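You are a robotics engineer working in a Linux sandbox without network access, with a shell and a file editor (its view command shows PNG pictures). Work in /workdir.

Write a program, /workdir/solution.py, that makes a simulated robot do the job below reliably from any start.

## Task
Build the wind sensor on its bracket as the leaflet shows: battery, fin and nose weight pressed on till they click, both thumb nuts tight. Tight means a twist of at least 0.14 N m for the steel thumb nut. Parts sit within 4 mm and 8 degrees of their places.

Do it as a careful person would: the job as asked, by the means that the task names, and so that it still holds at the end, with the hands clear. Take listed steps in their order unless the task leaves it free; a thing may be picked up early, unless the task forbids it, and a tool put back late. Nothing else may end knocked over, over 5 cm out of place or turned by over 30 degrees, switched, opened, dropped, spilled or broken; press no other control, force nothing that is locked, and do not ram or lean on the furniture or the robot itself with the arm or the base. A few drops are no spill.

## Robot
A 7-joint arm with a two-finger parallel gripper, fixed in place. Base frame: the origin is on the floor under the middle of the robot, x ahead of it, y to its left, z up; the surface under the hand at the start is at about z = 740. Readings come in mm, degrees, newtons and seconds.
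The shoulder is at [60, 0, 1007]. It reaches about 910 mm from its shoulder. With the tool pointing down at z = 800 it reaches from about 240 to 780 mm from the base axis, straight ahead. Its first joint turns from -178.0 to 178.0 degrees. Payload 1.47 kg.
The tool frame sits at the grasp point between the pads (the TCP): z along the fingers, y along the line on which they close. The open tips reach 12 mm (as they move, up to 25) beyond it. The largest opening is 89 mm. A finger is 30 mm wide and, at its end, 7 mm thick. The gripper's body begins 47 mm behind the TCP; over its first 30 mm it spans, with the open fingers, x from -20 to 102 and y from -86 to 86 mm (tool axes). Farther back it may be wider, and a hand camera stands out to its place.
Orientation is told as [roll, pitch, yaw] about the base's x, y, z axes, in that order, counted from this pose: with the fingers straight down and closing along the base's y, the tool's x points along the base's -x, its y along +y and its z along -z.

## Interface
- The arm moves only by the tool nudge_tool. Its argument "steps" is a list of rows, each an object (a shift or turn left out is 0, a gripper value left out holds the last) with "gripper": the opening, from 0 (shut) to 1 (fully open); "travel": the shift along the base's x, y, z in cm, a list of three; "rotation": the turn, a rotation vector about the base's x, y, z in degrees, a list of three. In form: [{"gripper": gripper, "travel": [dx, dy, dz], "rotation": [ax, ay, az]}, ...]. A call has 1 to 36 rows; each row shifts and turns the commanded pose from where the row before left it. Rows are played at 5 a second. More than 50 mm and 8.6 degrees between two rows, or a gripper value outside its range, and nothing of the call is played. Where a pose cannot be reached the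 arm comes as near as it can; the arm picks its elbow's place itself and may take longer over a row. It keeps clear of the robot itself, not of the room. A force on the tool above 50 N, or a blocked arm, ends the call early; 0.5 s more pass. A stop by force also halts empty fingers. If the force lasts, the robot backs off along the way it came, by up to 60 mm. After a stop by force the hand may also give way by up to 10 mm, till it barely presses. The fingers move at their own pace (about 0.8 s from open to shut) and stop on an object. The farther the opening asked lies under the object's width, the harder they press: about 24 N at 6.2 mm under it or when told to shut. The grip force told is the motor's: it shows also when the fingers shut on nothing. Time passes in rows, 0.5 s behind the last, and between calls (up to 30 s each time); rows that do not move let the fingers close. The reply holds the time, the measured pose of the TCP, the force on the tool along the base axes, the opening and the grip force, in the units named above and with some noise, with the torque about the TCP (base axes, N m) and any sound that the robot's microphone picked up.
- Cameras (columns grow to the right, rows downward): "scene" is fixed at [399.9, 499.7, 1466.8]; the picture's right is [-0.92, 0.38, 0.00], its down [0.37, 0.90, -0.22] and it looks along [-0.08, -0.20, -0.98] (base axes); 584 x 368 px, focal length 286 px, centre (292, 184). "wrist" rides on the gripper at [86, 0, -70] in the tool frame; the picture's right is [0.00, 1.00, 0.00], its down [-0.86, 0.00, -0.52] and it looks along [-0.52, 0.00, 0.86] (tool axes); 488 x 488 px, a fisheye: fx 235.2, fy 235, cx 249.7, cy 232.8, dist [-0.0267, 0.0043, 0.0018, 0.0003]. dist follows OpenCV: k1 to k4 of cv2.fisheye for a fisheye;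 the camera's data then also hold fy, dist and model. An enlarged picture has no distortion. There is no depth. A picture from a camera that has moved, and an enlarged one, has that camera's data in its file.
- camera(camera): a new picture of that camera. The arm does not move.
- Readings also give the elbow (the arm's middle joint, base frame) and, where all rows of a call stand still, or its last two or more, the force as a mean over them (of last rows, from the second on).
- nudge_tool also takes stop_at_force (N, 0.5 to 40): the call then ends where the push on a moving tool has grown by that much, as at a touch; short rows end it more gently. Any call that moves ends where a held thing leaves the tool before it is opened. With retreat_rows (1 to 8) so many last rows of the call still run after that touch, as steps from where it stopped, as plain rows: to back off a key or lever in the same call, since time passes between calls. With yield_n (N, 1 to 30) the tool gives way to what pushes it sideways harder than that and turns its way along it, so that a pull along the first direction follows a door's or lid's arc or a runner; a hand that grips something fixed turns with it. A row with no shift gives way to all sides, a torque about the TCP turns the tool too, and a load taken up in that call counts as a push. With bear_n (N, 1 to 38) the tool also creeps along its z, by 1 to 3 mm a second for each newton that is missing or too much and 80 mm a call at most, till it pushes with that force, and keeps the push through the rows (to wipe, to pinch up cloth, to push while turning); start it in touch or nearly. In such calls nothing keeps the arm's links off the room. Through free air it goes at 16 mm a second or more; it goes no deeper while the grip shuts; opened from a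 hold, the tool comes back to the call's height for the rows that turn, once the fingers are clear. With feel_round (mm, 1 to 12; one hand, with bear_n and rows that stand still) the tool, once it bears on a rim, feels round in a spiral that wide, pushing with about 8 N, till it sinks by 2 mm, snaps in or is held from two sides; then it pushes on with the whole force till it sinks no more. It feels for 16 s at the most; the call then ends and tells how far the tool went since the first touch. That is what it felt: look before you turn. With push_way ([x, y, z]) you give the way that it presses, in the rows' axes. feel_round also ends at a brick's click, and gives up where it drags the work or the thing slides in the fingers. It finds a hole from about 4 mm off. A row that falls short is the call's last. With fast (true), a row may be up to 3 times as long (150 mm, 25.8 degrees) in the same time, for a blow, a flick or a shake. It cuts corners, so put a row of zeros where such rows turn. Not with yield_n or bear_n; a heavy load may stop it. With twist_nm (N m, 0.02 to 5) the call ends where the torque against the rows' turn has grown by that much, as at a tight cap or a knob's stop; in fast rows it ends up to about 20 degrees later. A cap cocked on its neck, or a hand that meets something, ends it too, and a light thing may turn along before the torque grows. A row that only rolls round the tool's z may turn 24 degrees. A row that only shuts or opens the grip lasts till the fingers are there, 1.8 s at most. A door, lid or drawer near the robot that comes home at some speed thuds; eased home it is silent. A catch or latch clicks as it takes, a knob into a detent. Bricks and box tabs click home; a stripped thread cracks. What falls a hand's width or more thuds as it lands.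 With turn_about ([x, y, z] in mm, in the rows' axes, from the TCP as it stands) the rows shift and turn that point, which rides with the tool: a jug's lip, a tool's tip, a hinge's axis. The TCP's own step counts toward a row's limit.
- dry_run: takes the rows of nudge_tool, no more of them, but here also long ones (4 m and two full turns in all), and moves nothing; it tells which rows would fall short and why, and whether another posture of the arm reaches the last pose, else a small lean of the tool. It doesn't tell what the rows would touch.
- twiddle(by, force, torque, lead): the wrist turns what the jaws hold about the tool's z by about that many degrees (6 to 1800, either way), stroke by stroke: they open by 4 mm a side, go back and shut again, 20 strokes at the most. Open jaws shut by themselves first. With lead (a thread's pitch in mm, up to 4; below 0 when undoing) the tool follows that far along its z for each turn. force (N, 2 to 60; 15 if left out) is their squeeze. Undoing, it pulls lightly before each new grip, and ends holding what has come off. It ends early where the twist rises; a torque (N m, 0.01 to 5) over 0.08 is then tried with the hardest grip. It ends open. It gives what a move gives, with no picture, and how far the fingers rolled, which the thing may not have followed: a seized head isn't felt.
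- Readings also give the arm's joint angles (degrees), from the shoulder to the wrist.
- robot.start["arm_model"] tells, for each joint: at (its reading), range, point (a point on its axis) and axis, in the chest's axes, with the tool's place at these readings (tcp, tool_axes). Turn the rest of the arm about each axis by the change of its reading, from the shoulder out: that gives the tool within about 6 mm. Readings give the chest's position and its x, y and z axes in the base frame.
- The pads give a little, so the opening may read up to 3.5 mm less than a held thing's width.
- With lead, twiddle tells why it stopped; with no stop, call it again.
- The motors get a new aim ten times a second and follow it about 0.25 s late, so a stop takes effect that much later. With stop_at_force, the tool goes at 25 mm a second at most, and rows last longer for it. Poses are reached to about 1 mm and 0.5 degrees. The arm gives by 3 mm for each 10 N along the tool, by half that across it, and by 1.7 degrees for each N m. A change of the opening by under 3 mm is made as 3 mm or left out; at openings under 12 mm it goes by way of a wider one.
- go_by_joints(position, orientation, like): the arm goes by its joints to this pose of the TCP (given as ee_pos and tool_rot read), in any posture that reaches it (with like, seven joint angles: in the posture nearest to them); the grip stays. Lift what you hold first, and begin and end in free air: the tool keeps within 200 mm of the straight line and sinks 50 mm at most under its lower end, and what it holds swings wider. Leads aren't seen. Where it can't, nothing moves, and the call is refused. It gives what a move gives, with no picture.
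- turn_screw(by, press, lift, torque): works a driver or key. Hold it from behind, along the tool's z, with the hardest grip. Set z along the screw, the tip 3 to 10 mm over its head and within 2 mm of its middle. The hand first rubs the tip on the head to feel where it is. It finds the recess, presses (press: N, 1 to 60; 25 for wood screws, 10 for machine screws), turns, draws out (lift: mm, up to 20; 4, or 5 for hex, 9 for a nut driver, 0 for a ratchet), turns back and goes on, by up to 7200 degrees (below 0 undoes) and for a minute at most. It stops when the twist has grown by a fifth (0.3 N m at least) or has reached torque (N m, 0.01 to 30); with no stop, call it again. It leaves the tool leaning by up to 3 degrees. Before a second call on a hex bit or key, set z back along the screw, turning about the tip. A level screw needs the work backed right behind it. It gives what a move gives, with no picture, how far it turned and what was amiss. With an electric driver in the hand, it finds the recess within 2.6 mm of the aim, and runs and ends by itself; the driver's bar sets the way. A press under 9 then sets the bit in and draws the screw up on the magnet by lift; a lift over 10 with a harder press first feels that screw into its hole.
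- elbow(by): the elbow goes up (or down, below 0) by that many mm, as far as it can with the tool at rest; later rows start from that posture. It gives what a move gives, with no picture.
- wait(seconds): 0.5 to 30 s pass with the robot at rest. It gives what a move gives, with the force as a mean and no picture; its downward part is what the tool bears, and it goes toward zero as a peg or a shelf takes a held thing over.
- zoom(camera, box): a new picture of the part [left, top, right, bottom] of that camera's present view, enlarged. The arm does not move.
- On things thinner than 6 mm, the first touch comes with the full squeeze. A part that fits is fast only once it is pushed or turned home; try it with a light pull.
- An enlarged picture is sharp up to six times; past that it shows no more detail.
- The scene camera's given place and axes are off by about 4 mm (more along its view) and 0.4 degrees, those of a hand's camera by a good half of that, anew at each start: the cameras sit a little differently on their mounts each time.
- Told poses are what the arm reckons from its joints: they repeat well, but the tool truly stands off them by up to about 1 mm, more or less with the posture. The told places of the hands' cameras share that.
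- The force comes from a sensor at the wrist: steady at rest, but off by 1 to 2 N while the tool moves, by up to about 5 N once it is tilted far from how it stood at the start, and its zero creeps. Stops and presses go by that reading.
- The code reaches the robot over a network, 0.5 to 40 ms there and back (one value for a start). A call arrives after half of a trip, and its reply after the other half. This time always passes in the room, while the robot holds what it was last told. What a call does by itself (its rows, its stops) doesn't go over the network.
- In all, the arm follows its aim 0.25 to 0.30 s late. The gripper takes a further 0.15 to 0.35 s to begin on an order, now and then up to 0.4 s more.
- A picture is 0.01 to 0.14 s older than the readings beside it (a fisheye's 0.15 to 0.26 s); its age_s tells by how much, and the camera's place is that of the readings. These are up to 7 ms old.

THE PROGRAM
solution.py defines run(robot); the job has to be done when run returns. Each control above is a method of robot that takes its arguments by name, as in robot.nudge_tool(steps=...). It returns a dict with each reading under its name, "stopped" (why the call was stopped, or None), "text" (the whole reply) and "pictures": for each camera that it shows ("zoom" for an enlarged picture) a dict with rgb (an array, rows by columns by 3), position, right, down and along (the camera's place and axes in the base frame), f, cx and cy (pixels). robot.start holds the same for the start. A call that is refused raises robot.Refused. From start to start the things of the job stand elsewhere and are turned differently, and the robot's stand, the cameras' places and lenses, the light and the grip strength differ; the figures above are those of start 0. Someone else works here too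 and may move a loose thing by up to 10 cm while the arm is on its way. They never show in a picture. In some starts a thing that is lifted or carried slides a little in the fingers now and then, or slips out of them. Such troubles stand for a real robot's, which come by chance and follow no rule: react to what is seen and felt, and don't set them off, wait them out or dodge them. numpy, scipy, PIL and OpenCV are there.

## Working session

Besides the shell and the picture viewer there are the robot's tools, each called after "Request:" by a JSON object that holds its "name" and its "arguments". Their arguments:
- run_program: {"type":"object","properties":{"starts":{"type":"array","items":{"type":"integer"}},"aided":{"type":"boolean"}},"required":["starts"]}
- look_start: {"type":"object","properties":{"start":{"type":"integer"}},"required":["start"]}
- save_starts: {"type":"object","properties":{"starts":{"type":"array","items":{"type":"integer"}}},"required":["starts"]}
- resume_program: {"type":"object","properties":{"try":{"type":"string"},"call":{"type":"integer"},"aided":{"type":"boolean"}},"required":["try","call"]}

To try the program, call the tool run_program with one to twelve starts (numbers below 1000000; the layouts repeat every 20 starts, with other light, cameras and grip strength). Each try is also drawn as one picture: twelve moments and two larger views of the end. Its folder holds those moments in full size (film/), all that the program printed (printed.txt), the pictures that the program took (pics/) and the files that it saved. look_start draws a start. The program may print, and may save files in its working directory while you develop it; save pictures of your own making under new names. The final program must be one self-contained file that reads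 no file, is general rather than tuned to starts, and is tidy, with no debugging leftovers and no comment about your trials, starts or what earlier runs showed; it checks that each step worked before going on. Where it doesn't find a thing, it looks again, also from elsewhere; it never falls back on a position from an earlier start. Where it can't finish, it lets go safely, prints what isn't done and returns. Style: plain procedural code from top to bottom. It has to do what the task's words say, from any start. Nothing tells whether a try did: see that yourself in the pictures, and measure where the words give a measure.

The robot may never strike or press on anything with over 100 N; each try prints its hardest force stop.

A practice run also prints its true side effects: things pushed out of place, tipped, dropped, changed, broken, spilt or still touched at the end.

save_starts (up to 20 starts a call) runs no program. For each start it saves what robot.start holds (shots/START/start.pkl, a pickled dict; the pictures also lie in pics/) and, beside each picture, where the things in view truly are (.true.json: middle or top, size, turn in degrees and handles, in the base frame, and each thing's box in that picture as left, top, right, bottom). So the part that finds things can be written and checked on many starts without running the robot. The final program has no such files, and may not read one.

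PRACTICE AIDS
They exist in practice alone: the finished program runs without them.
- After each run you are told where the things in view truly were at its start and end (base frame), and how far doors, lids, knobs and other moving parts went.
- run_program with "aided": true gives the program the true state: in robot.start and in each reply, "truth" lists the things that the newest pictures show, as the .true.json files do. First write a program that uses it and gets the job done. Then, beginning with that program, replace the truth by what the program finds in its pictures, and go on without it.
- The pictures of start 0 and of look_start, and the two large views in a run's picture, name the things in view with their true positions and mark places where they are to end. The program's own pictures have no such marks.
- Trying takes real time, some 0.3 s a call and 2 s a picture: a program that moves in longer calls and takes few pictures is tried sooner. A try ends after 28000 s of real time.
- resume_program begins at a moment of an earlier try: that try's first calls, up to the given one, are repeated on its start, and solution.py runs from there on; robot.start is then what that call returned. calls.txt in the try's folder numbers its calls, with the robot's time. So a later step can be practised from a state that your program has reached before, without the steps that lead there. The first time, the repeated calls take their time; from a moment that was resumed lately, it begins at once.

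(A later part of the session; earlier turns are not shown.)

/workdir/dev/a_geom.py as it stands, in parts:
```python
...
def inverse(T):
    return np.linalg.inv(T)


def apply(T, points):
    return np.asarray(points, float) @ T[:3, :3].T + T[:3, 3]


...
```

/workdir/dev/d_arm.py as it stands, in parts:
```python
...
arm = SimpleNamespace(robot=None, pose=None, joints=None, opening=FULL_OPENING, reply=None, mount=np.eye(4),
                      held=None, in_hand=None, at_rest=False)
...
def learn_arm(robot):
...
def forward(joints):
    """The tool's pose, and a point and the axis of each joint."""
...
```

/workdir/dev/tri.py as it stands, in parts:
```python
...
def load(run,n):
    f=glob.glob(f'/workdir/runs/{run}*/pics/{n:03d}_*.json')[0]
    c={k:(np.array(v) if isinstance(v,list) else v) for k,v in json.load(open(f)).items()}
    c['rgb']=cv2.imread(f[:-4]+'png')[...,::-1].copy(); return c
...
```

View /workdir/start0/pics/000_scene.png

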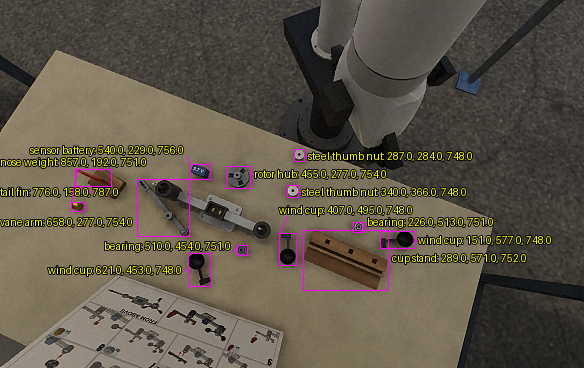

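View /workdir/start0/pics/000_wrist.png

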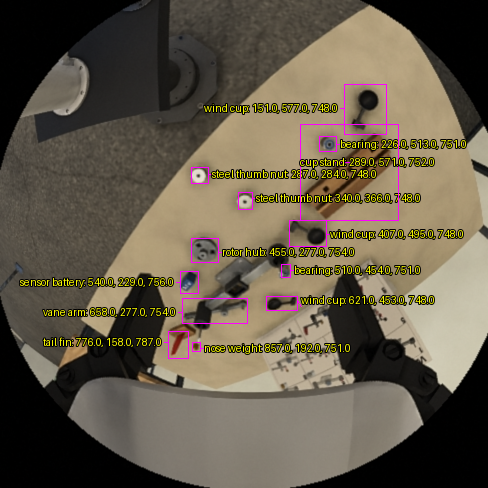

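View /workdir/pics/leaf.png

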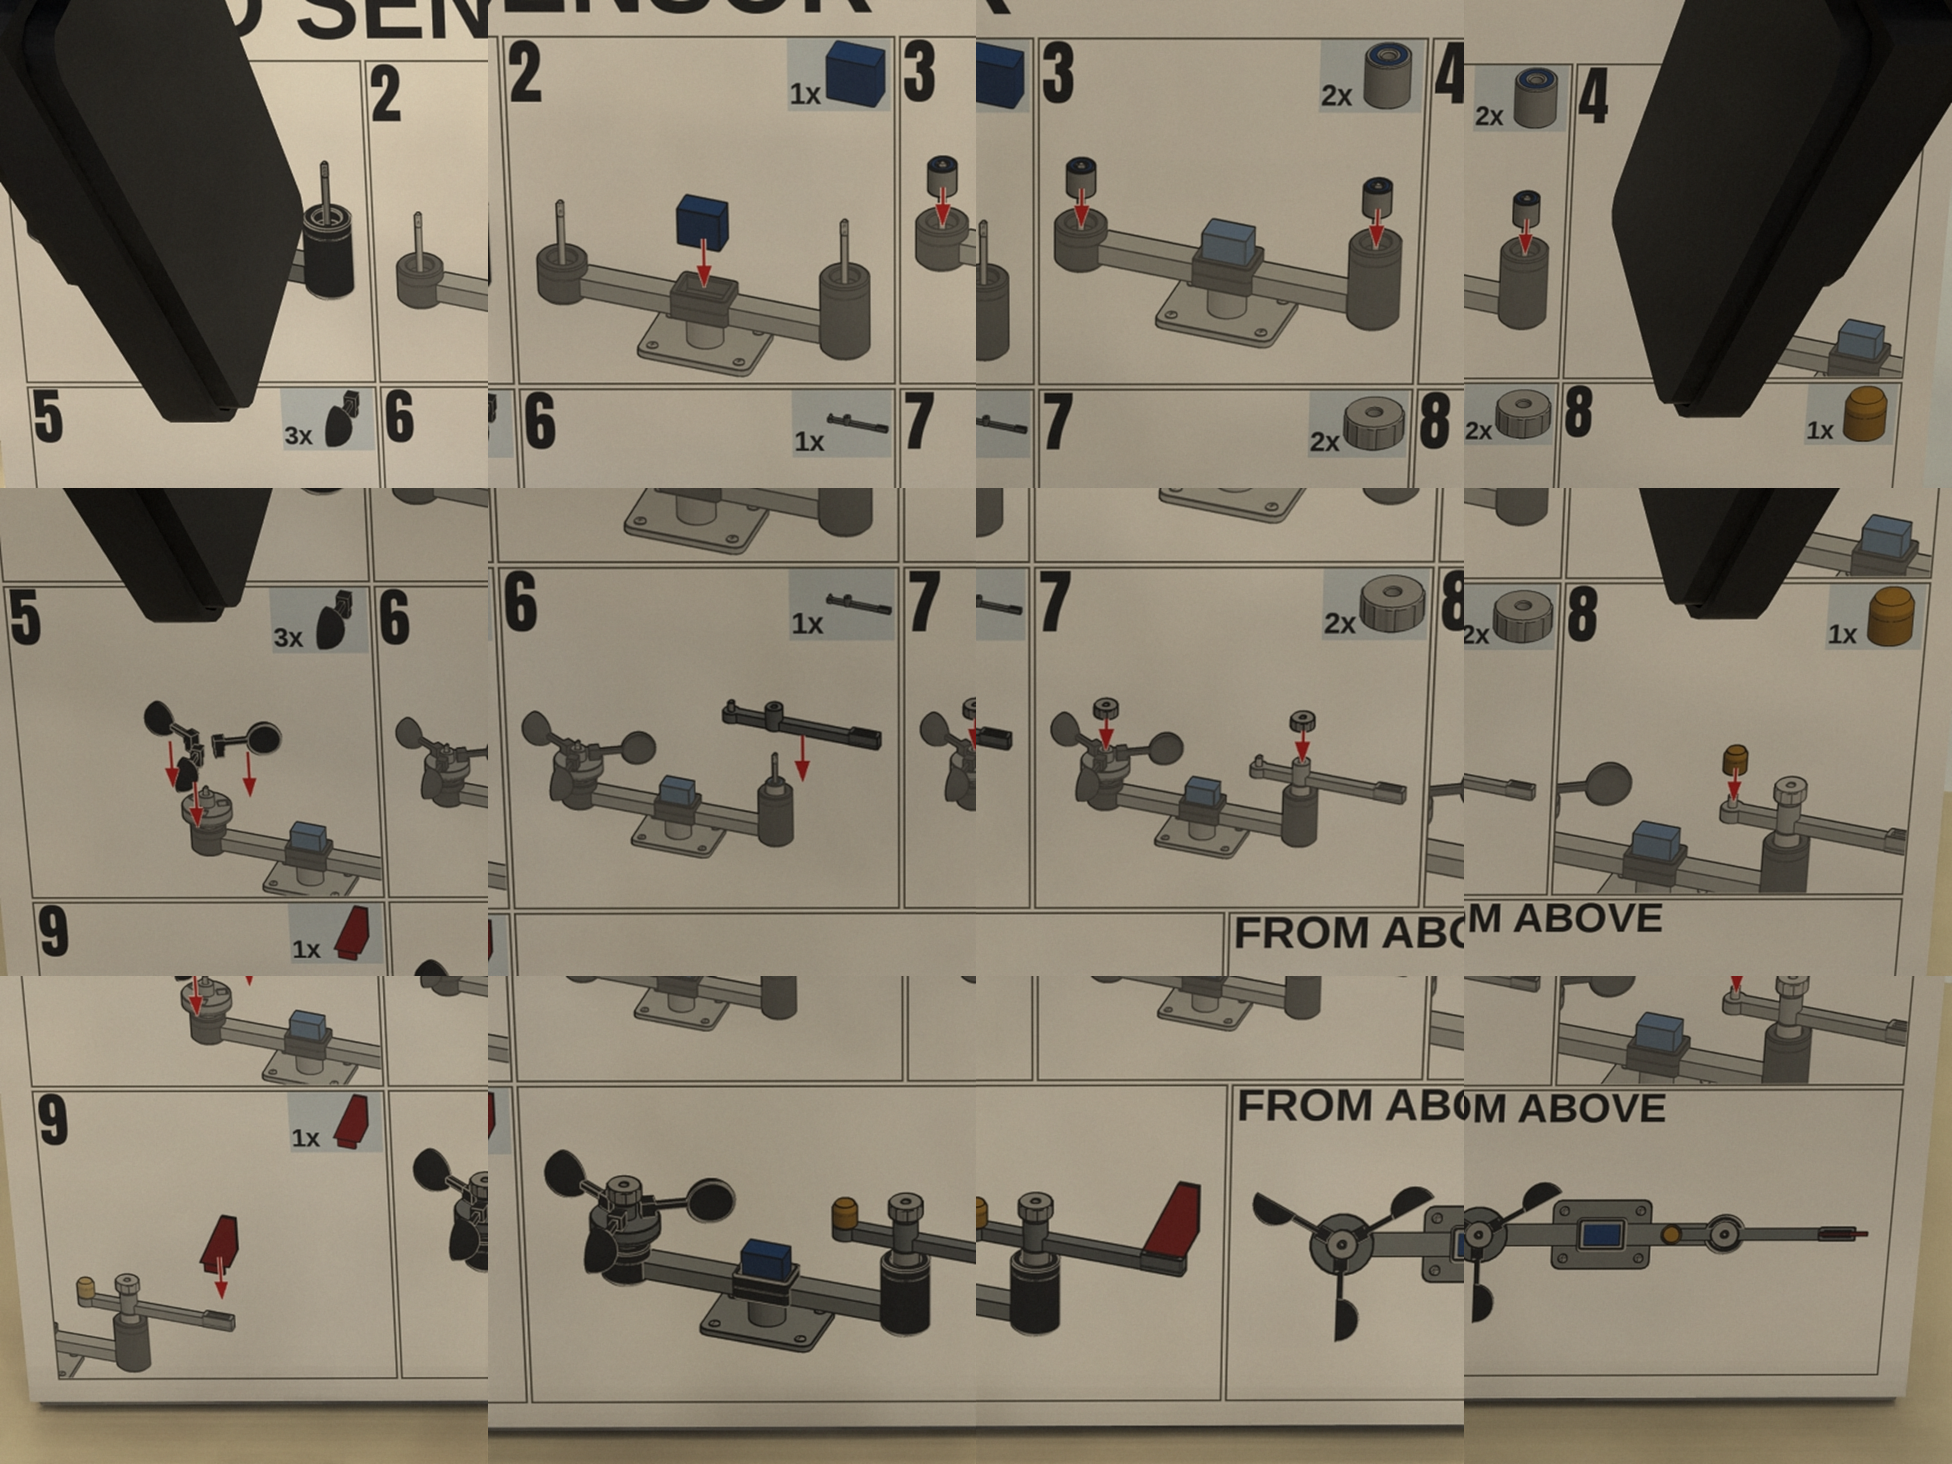

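View /workdir/pics/lay.png

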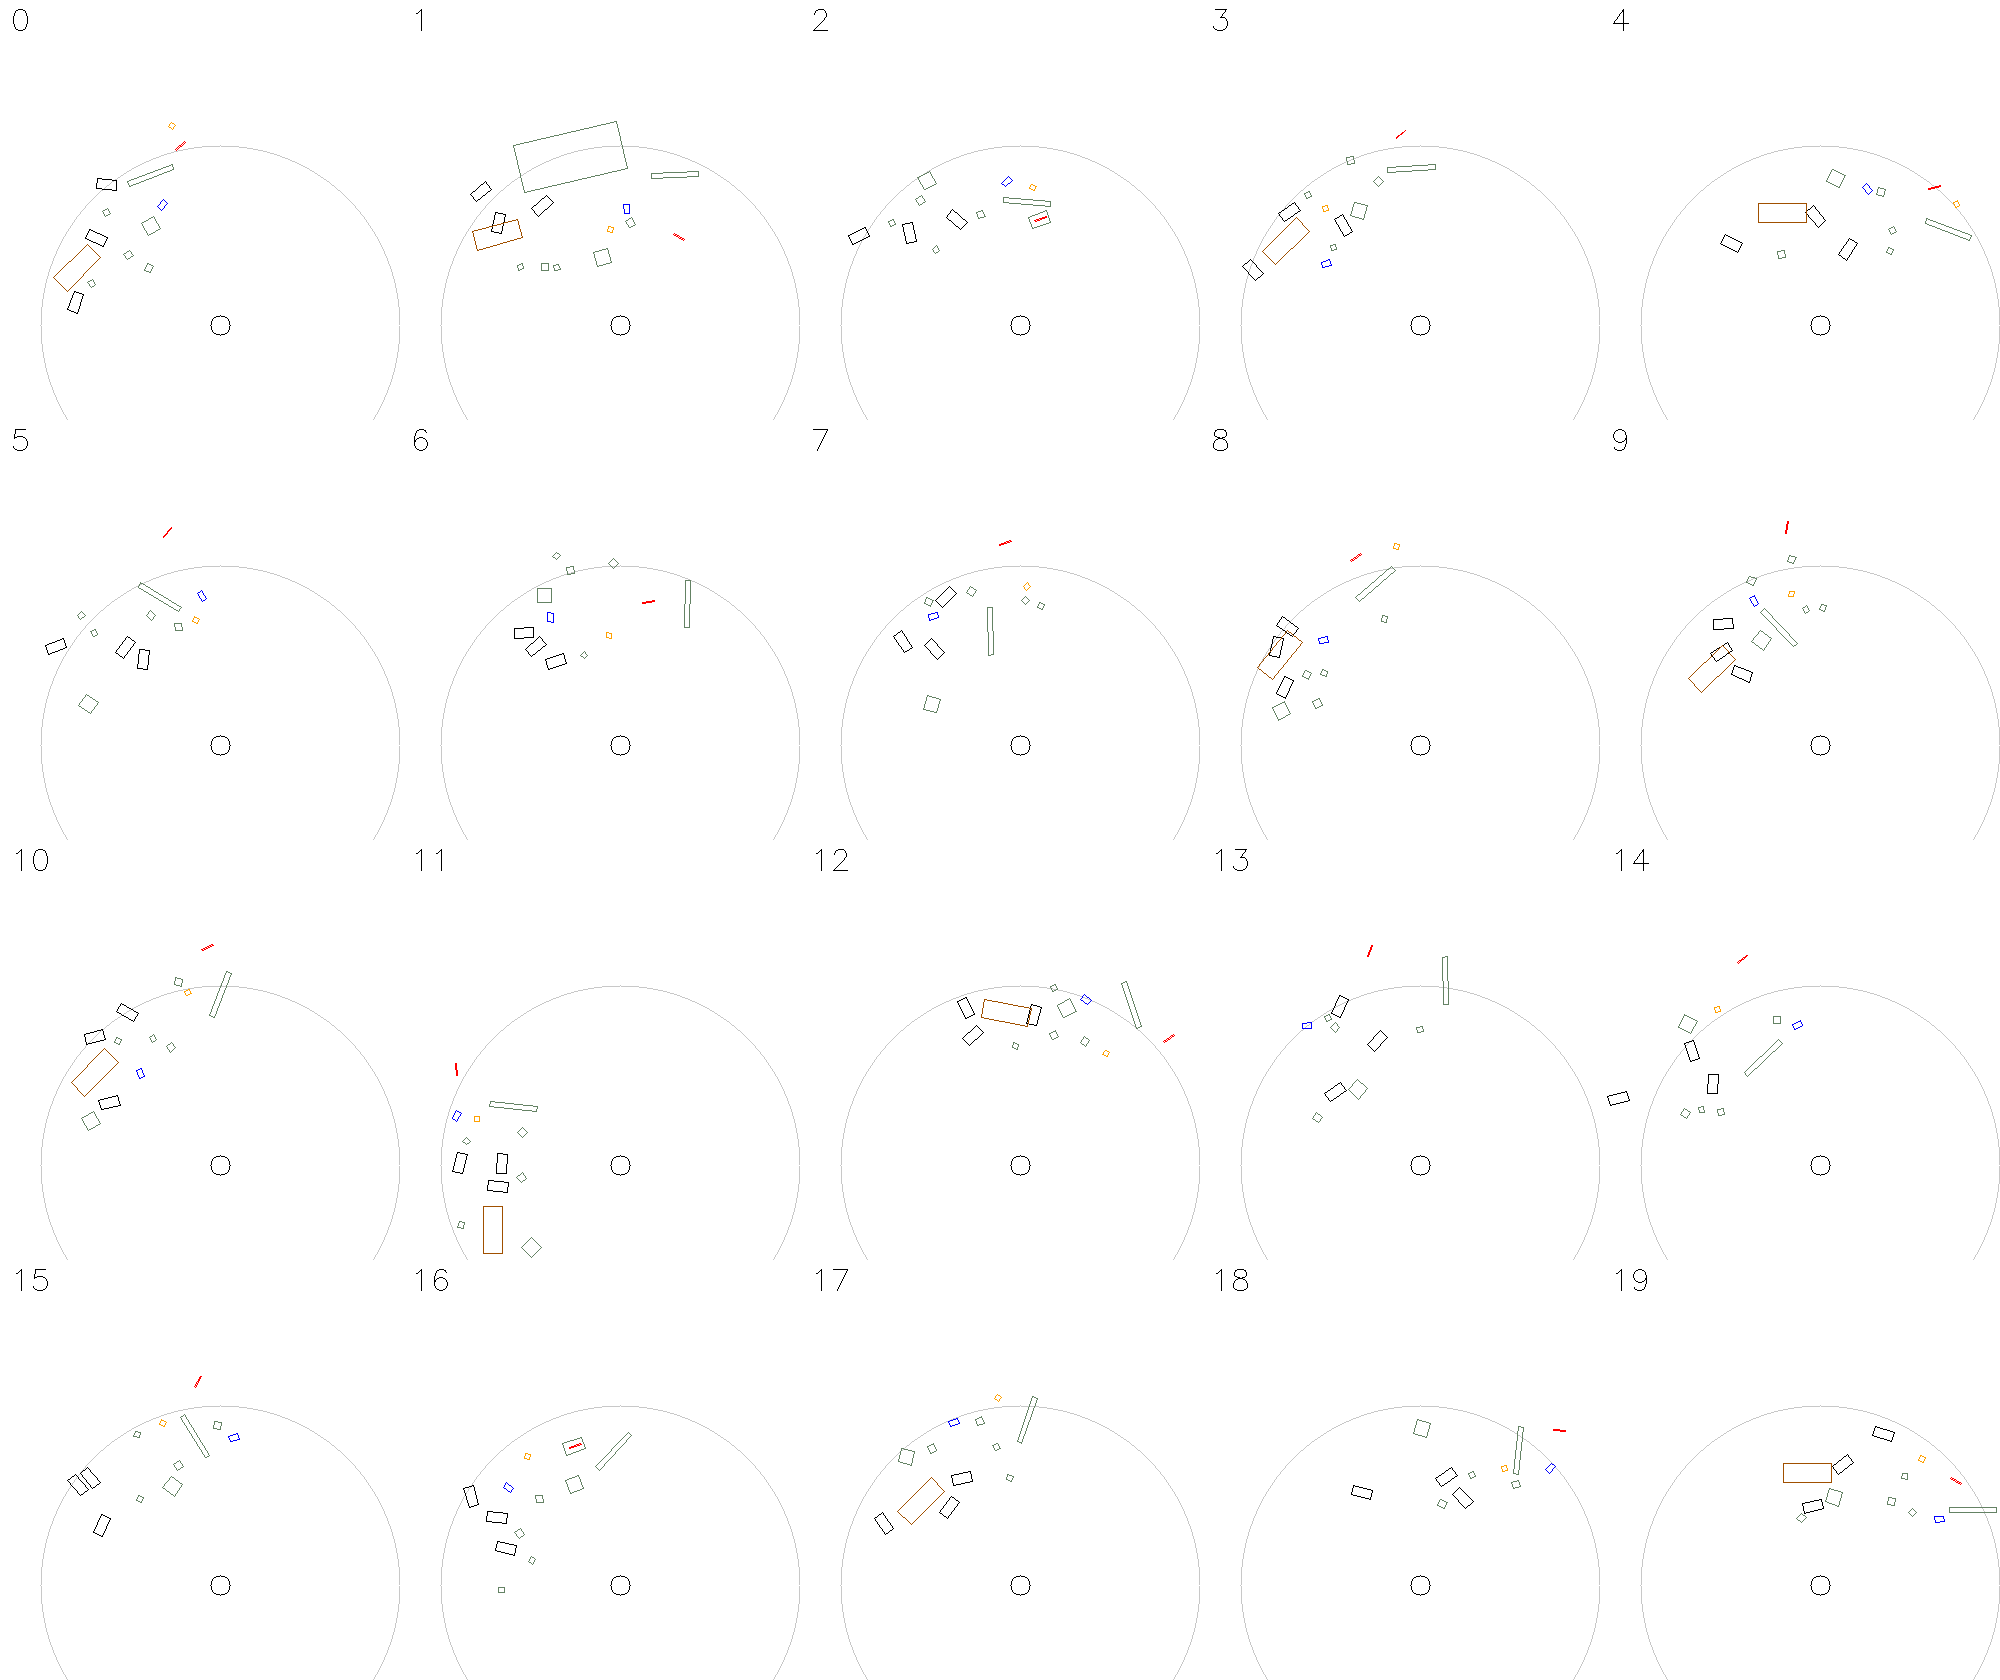

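```bash
cd /workdir; cat runs/012*/printed.txt | tail -50; cat shots/0/pics/000_scene.true.json | head -c 3500; python3 - <<'E'
import pickle
d=pickle.load(open('/workdir/shots/0/start.pkl','rb'))
print(d['arm_model'])
E
```

```text
[169] measure hub [1] [ 0.08 -0.32 -0.1   0.03 -0.05  0.33] support 0.97
[169] checkpoint t0
[173] measure cup 1 [2] [ 1.38  0.68 -0.98 -0.09 -0.57 -0.5 ] support 0.96
[173] clear 17.081774632671454
[175] left 0.49074769652291733
[176] width 37.3
[179] measure cup 1 [3] [ 1.01  1.23 -0.3   2.21 -0.03 -0.61] support 0.91
[179] in hand [ 0.51  0.91 -0.16  2.11 -0.01 -0.41]
[183] measure cup 1 [4] [-0.36 -0.22  0.24  0.18  0.09 -0.29] support 0.93
[184] measure hub [5] [ 0.6   0.48 -0.03  0.33 -0.21 -0.21] support 0.96
[185] [ 0.11  0.38 13.97 -0.11  0.25 -0.16]
[187] measure cup 1 [6] [ 0.15  0.39 -0.02  0.36 -0.   -0.19] support 0.93
[187] [ 0.49  0.54 13.95  0.25  0.15 -0.34]
[188] [ 0.51  1.39  6.95  0.25  0.15 -0.34] [-2.3, 1.0, -0.4]
[189] {'bear_n': 5, 'yield_n': 1} [ 0.42  1.61 -2.03  0.75  0.76 -0.45] [-1.6, -0.4, 4.4] [0.28, -0.05, -0.27]
[190] {'bear_n': 9, 'yield_n': 1} [ 2.34  2.73 -7.19  1.15  0.56 -0.45] [-1.3, -1.2, 7.3] [0.23, -0.09, -0.33]
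[192] measure cup 1 [7] [-0.3   1.77  4.37  1.81  4.91 -0.11] support 0.93
[192] [ 2.14  4.51 -2.55  3.07  5.57 -0.52]
[196] measure cup 1 [8] [-2.39 -3.16  2.24 -2.35 -1.16 -1.79] support 0.98
[196] [-0.06  1.26 -0.26  0.63  4.46 -2.23]
[197] truth wind cup [-68.67  -9.02  85.7 ] yaw -17.5 tilt 5 [803.0, 850.0]
[197] truth wind cup [-191.47   18.92    7.7 ] yaw 110.5 tilt 90 [730.0, 767.0]
[197] truth wind cup [ -9.39 138.96   7.7 ] yaw -50.5 tilt 90 [730.0, 767.0]
[197] truth cup stand [-328.9    -9.58   11.7 ] yaw -0.5 tilt 0 [740.0, 763.0]
[197] checkpoint c0
[197] [(-135, (0, 0, -15, 0, 0), [12.7, 27.8, 19.0]), (-150, (0, 0, -30, 0, 0), [10.5, 29.2, 21.5]), (-135, (0, -15, -15, 180, 0), [9.8, 30.0, 25.7]), (-135, (10, 0, -15, 0, 0), [6.6, 27.5, 27.1]), (-150, (10, 0, -30, 0, 0), [6.3, 28.4, 30.0]), (-120, (0, 0, -30, 0, 0), [10.5, 29.2, 13.9]), (-135, (0, -15, -15, 0, 0), [9.8, 30.0, 25.7]), (-120, (10, 0, -30, 0, 0), [6.3, 28.4, 14.9])] 132
[203] measure cup 1 [9] [-0.25 -1.24  0.22 -0.19  0.98  0.1 ] support 0.95
[204] left 0.2332117670274671
[205] [-0.3, 0.5, 0.2]
[206] pressed [-0.02  0.14  1.48  0.09  0.22 -0.11]
[207] [-1.9, -0.1, 4.3] [-0.03, -0.01, 0.01]
[211] measure hub [10] [ 0.38 -0.46  0.28  0.23 -0.26  0.42] support 0.97
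[211] checkpoint t1
[216] measure cup 2 [11] [ 0.08  0.35  1.2   0.16 -0.11 -0.93] support 0.96
[216] clear 11.695729884709406
[218] left 0.43883173185778007
[219] width 38.1
[222] measure cup 2 [12] [-4.02  1.39 -0.2  -0.8   0.24  1.05] support 0.94
[222] in hand [-4.4   1.53  0.23 -0.66  0.23  1.02]
Traceback (most recent call last):
  File "solution.py", line 867, in run
    travel(shift(z=11+15)@seat()@inverse(arm.in_hand)); measure_in_hand(); v=picture_of('hub'); measure('hub',[v],(1.5,1.5,1.5,.5,.5,4))
    ~~~~~~^^^^^^^^^^^^^^^^^^^^^^^^^^^^^^^^^^^^^^^^^^^^
  File "solution.py", line 668, in travel
    raise Trouble("no free way for the hand")
<run_path>.Trouble: no free way for the hand
{"time_s": 0.0, "things": [{"name": "bearing", "centre": [510.0, 454.0, 751.0], "size": [22.0, 22.0, 22.0], "yaw": 117.0, "tilt": 0, "foot_top_z": [740.0, 762.0], "box": [237, 245, 247, 255]}, {"name": "bearing", "centre": [226.0, 513.0, 751.0], "size": [22.0, 22.0, 22.0], "yaw": 125.0, "tilt": 0, "foot_top_z": [740.0, 762.0], "box": [353, 222, 363, 232]}, {"name": "rotor hub", "centre": [455.0, 277.0, 754.0], "size": [56.0, 56.0, 28.0], "yaw": -60.0, "tilt": 0, "foot_top_z": [740.0, 768.0], "box": [227, 166, 250, 188]}, {"name": "wind cup", "centre": [151.0, 577.0, 748.0], "size": [78.0, 23.0, 40.0], "yaw": 162.0, "tilt": 90, "foot_top_z": [730.0, 767.0], "box": [380, 231, 414, 248]}, {"name": "wind cup", "centre": [407.0, 495.0, 748.0], "size": [78.0, 23.0, 40.0], "yaw": 66.0, "tilt": 90, "foot_top_z": [730.0, 767.0], "box": [279, 233, 296, 265]}, {"name": "wind cup", "centre": [621.0, 453.0, 748.0], "size": [78.0, 23.0, 40.0], "yaw": -95.0, "tilt": 90, "foot_top_z": [730.0, 767.0], "box": [188, 253, 211, 286]}, {"name": "vane arm", "centre": [658.0, 277.0, 754.0], "size": [190.0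, 20.0, 28.0], "yaw": -69.0, "tilt": 0, "foot_top_z": [740.0, 768.0], "box": [137, 179, 189, 236]}, {"name": "tail fin", "centre": [776.0, 158.0, 787.0], "size": [48.0, 4.0, 84.0], "yaw": -53.0, "tilt": 0, "foot_top_z": [745.0, 829.0], "box": [75, 169, 111, 186]}, {"name": "nose weight", "centre": [857.0, 192.0, 751.0], "size": [20.0, 20.0, 22.0], "yaw": 146.0, "tilt": 0, "foot_top_z": [740.0, 762.0], "box": [71, 202, 84, 211]}, {"name": "sensor battery", "centre": [540.0, 229.0, 756.0], "size": [36.0, 22.0, 32.0], "yaw": 139.0, "tilt": 0, "foot_top_z": [740.0, 772.0], "box": [190, 164, 210, 179]}, {"name": "steel thumb nut", "centre": [287.0, 284.0, 748.0], "size": [28.0, 28.0, 16.0], "yaw": -112.0, "tilt": 0, "foot_top_z": [740.0, 756.0], "box": [294, 149, 304, 161]}, {"name": "steel thumb nut", "centre": [340.0, 366.0, 748.0], "size": [28.0, 28.0, 16.0], "yaw": 37.0, "tilt": 0, "foot_top_z": [740.0, 756.0], "box": [287, 185, 298, 197]}, {"name": "cup stand", "centre": [289.0, 571.0, 752.0], "size": [190.0, 76.0, 24.0], "yaw": -45.0, "tilt": 0, "foot_top_z": [740.0, 763.0], "box": [303, 230, 388, 290]}]}{'at': [62.31, -11.13, 0.64, 109.38, 0.15, 81.74, -117.06], 'range': [[-175.0, 175.0], [-116.0, 118.0], [-175.0, 175.0], [-3.0, 181.0], [-175.0, 175.0], [-95.0, 178.0], [-175.0, 175.0]], 'point': [[60.0, 0.0, 0.0], [60.0, 0.0, 0.0], [33.7, -50.1, 287.5], [57.1, -4.2, 297.6], [216.4, 307.6, 325.1], [216.4, 307.6, 325.1], [250.9, 375.3, 228.1]], 'axis': [[0.0, 0.0, 1.0], [-0.8855, 0.4647, 0.0], [-0.0897, -0.1709, 0.9812], [-0.8905, 0.455, -0.0022], [0.4505, 0.8811, -0.1436], [-0.8903, 0.4553, 0.0004], [-0.0003, 0.0003, -1.0]], 'slides': [False, False, False, False, False, False, False], 'tcp': [250.9, 375.3, 78.3], 'tool_axes': [[-1.0, 0.0005, 0.0003], [0.0005, 1.0, 0.0003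], [-0.0003, 0.0003, -1.0]]}
```

```bash
cd /workdir/dev; cat > t12.py <<'E'
from dv import *
import time
st=pickle.load(open('/workdir/shots/0/start.pkl','rb'))
learn_arm(SimpleNamespace(start=st))
T,p,a=forward(np.zeros(7)); print(T,p-arm.shoulder,a)
for s in range(20):
    st=pickle.load(open(f'/workdir/shots/{s}/start.pkl','rb')); learn_arm(SimpleNamespace(start=st))
    T,p,a=forward(np.zeros(7)); print(s,arm.shoulder,p[3]-p[1],p[5]-p[3],apply(inverse(T),p[5]),a[5]@T[:3,:3],a[6]@T[:3,:3])
E
python3 t12.py; cat gr.py | head -30; grep -n "go_by" ../runs/012*/log.txt | cut -c1-420
```

```text
[[  -1.     -0.      0.    -41.  ]
 [   0.     -1.      0.      0.14]
 [   0.      0.      1.   1889.16]
 [   0.      0.      0.      1.  ]] [[   0.      0.      0.  ]
 [   0.      0.      0.  ]
 [  -0.02    0.01  293.02]
 [  52.48    0.03  292.98]
 [ -24.98    0.    635.55]
 [ -24.98    0.    635.55]
 [-100.95    0.08  732.56]] [[ 0.  0.  1.]
 [-0.  1.  0.]
 [ 0.  0.  1.]
 [ 0.  1. -0.]
 [ 0.  0.  1.]
 [ 0.  1. -0.]
 [ 0.  0.  1.]]
0 [  60.     0.  1006.9] [ 52.48   0.03 292.98] [-77.46  -0.03 342.57] [ -76.1     0.01 -246.69] [ 0. -1.  0.] [0. 0. 1.]
1 [  60.    -0.1 1007.2] [ 52.53  -0.06 293.01] [-77.51   0.03 342.49] [ -75.78    0.04 -247.17] [ 0. -1. -0.] [-0. -0.  1.]
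2 [  60.     -0.08 1007.2 ] [ 52.52   0.04 292.97] [-77.51  -0.05 342.5 ] [ -76.26    0.04 -247.09] [ 0. -1. -0.] [ 0. -0.  1.]
3 [  60.     0.1 1007.1] [ 52.56  -0.02 292.97] [-77.48   0.   342.47] [ -75.99   -0.02 -246.7 ] [-0. -1.  0.] [0. 0. 1.]
4 [  59.9    -0.08 1007.1 ] [ 52.54   0.03 292.98] [-77.44   0.   342.45] [ -76.07   -0.03 -246.72] [-0. -1.  0.] [0. 0. 1.]
5 [  60.     0.  1007.2] [ 52.45  -0.   292.99] [-77.51  -0.01 342.51] [ -76.14   -0.01 -246.96] [ 0. -1.  0.] [0. 0. 1.]
6 [  60.      0.02 1006.9 ] [ 52.42  -0.   292.95] [-77.54  -0.1  342.5 ] [ -75.86    0.05 -246.52] [ 0. -1. -0.] [ 0. -0.  1.]
7 [  60.1    0.2 1007. ] [ 52.47   0.06 293.04] [-77.55  -0.07 342.54] [ -76.21    0.17 -246.77] [ 0. -1.  0.] [0. 0. 1.]
8 [  60.    0. 1007.] [ 52.47  -0.04 293.03] [-77.51   0.07 342.52] [ -76.04   -0.06 -246.94] [-0. -1.  0.] [-0.  0.  1.]
9 [  60.1   -0.1 1007.1] [ 52.49  -0.02 292.98] [-77.53   0.02 342.54] [ -76.14   -0.09 -246.92] [ 0. -1.  0.] [-0. -0.  1.]
10 [  60.     0.1 1007. ] [ 52.54   0.02 293.04] [-77.46  -0.03 342.48] [ -76.17    0.16 -246.74] [-0. -1. -0.] [ 0. -0.  1.]
11 [  60.      0.08 1007.2 ] [ 52.54  -0.02 293.01] [-77.54   0.03 342.4 ] [ -76.16    0.05 -246.92] [-0. -1.  0.] [0. 0. 1.]
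12 [  60.      0.02 1007.2 ] [ 52.52   0.05 293.02] [-77.49  -0.02 342.45] [ -76.09    0.1  -247.09] [-0. -1.  0.] [ 0. -0.  1.]
13 [  60.1   -0.2 1007. ] [ 52.56  -0.01 293.01] [-77.53   0.04 342.45] [ -76.34   -0.4  -246.88] [-0. -1. -0.] [ 0. -0.  1.]
14 [  59.8   -0.2 1006.9] [ 52.55  -0.02 293.  ] [-77.5    0.02 342.45] [ -75.93   -0.08 -246.95] [-0. -1. -0.] [ 0. -0.  1.]
15 [  60.1   -0.1 1007.2] [ 52.5   -0.02 292.99] [-77.5    0.11 342.54] [ -75.96   -0.   -246.84] [ 0. -1. -0.] [ 0. -0.  1.]
16 [  60.1   -0.1 1006.9] [ 52.54   0.02 293.  ] [-77.45  -0.04 342.46] [ -76.04   -0.24 -246.63] [-0. -1.  0.] [-0.  0.  1.]
17 [  60.1    0.1 1006.9] [ 52.47   0.02 293.  ] [-77.53   0.01 342.46] [ -76.01   -0.05 -246.74] [-0. -1.  0.] [-0.  0.  1.]
18 [  60.      0.02 1006.9 ] [ 52.52  -0.   292.99] [-77.53   0.06 342.41] [ -76.32   -0.04 -246.8 ] [-0. -1.  0.] [0. 0. 1.]
19 [  60.      0.02 1007.1 ] [ 52.5    0.01 293.02] [-77.51  -0.02 342.5 ] [ -75.85   -0.4  -246.96] [-0. -1.  0.] [-0.  0.  1.]
import sys; sys.path.insert(0,'dev')
from base import *
out=pickle.load(open('runs/005_start0/grip.pkl','rb'))
def rect(r,c,ax,ur,zr,s):
    R=tool_R(r['tool_rot']);p=np.array(r['ee_pos'])
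    U,Z=np.meshgrid(np.arange(*ur,1/s),np.arange(*zr,1/s))
    P=p+U[...,None]*R[:,ax]+Z[...,None]*R[:,2]
    uv=project(c,P.reshape(-1,3)).reshape(*U.shape,2).astype(np.float32)
    im=cv2.remap(c['rgb'],uv[...,0]-.5,uv[...,1]-.5,cv2.INTER_CUBIC)
    im=(255*(im/255.)**.55).astype(np.uint8)
    st=20 if s>2 else 50
    for u in range(ur[0]//st*st,ur[1],st): cv2.line(im,(int((u-ur[0])*s),0),(int((u-ur[0])*s),9999),(0,255,0) if u==0 else (255,255,0),1); cv2.putText(im,str(u),(int((u-ur[0])*s),12),0,.35,(255,0,255))
    for u in range(zr[0]//st*st,zr[1],st): cv2.line(im,(0,int((u-zr[0])*s)),(9999,int((u-zr[0])*s)),(0,255,0) if u==0 else (255,255,0),1); cv2.putText(im,str(u),(0,int((u-zr[0])*s)),0,.35,(255,0,255))
    return im
a=np.hstack([rect(*out[i][:2],1,(-90,90),(-110,35),3.3) for i in (0,2,4)])
b=np.hstack([rect(*out[i][:2],0,(-50,130),(-110,35),3.3) for i in (5,7,9)])
c=np.hstack([rect(*out[i][:2],ax,(-150,150),(-300,30),1.98) for i,ax in ((1,1),(6,0),(11,1))])
cv2.imwrite('pics/gr.png',np.vstack([a,b,c[:,:a.shape[1]]])[...,::-1])
for r,z,w in out:
    if w:
        R=tool_R(r['tool_rot']); print(np.round(R.T@(w['position']-r['ee_pos']),2),np.round(R.T@w['along'],4),np.round(R.T@w['right'],4))
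3:160 go_by_joints {'position': [444.41, 431.1, 890.29], 'orientation': [0.01, -0.01, -104.5], 'like': [48.27, 24.56, -0.0, 97.22, -0.02, 58.2, -27.19]} t 205.4 real 12 [444.3, 431.2, 890.2] [0.3, 0.1, -104.6] [-0.3, 0.2, 0.2] [-0.03, -0.06, 0.0] 30.0 0.1 [46.8, 24.4, 1.9, 97.5, -1.1, 57.8, -26.4] {} 
20:171 go_by_joints {'position': [142.21, 568.72, 819.77], 'orientation': [-10.05, -10.52, 162.01], 'like': [79.63, 24.27, 0.31, 114.3, 17.09, 31.05, 84.97]} t 219.8 real 26 [141.9, 568.5, 819.4] [-10.0, -10.6, 161.8] [0.2, 0.8, 0.2] [-0.13, 0.02, 0.03] 52.1 0.0 [78.0, 24.3, 2.0, 114.4, 16.1, 30.8, 85.8] {} 
35:180 go_by_joints {'position': [271.89, 419.4, 979.56], 'orientation': [-0.03, 0.0, 158.75], 'like': [63.21, -0.4, -0.0, 115.3, -0.02, 65.08, 84.49]} t 230.7 real 38 [272.0, 419.4, 979.9] [0.1, 0.0, 158.7] [-0.2, 0.2, 0.2] [-0.03, -0.03, 0.0] 37.5 19.7 [69.2, -0.3, -5.9, 115.1, -0.1, 65.2, 84.5] {} 
36:181 go_by_joints {'position': [464.06, 361.78, 859.28], 'orientation': [78.01, -0.02, -58.75], 'like': [48.52, 14.86, -0.81, 144.21, -160.96, 58.02, 83.37]} t 235.1 real 43 [463.6, 361.8, 859.6] [77.9, -0.3, -58.8] [-1.9, 0.8, -0.4] [0.01, -0.11, -0.25] 37.5 19.4 [47.0, 14.8, 0.7, 144.3, -160.8, 58.0, 82.6] {} 
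73:200 go_by_joints {'position': [461.77, 403.49, 910.02], 'orientation': [0.86, 4.1, -61.53], 'like': [43.78, 20.41, 0.04, 100.49, 4.44, 57.23, -76.94]} t 260.4 real 78 [461.2, 403.5, 909.9] [0.8, 4.1, -61.4] [-0.1, 0.4, 0.2] [-0.07, -0.02, 0.0] 21.6 0.0 [41.6, 20.4, 2.5, 100.5, 3.4, 57.2, -76.4] {} 
93:213 go_by_joints {'position': [269.68, 420.53, 979.56], 'orientation': [-0.01, 0.01, -145.2], 'like': [63.5, -0.4, -0.0, 115.3, -0.02, 65.08, 28.73]} t 281.1 real 101 [268.6, 420.6, 979.5] [0.0, 0.4, -145.1] [0.0, 0.4, 0.3] [-0.05, 0.01, -0.01] 52.1 0.1 [73.5, -0.7, -9.8, 115.7, -0.4, 64.7, 28.9] {} 
94:214 go_by_joints {'position': [416.22, 515.01, 824.97], 'orientation': [0.0, -4.5, -114.0], 'like': [55.61, 42.37, -0.01, 78.83, -0.92, 63.21, -9.94]} t 282.7 real 102 [416.3, 515.0, 824.1] [-0.1, -4.6, -113.8] [0.1, 0.0, 0.4] [0.04, 0.0, 0.01] 52.1 0.1 [54.9, 42.5, 1.0, 78.7, -1.6, 63.3, -9.8] {} 
```

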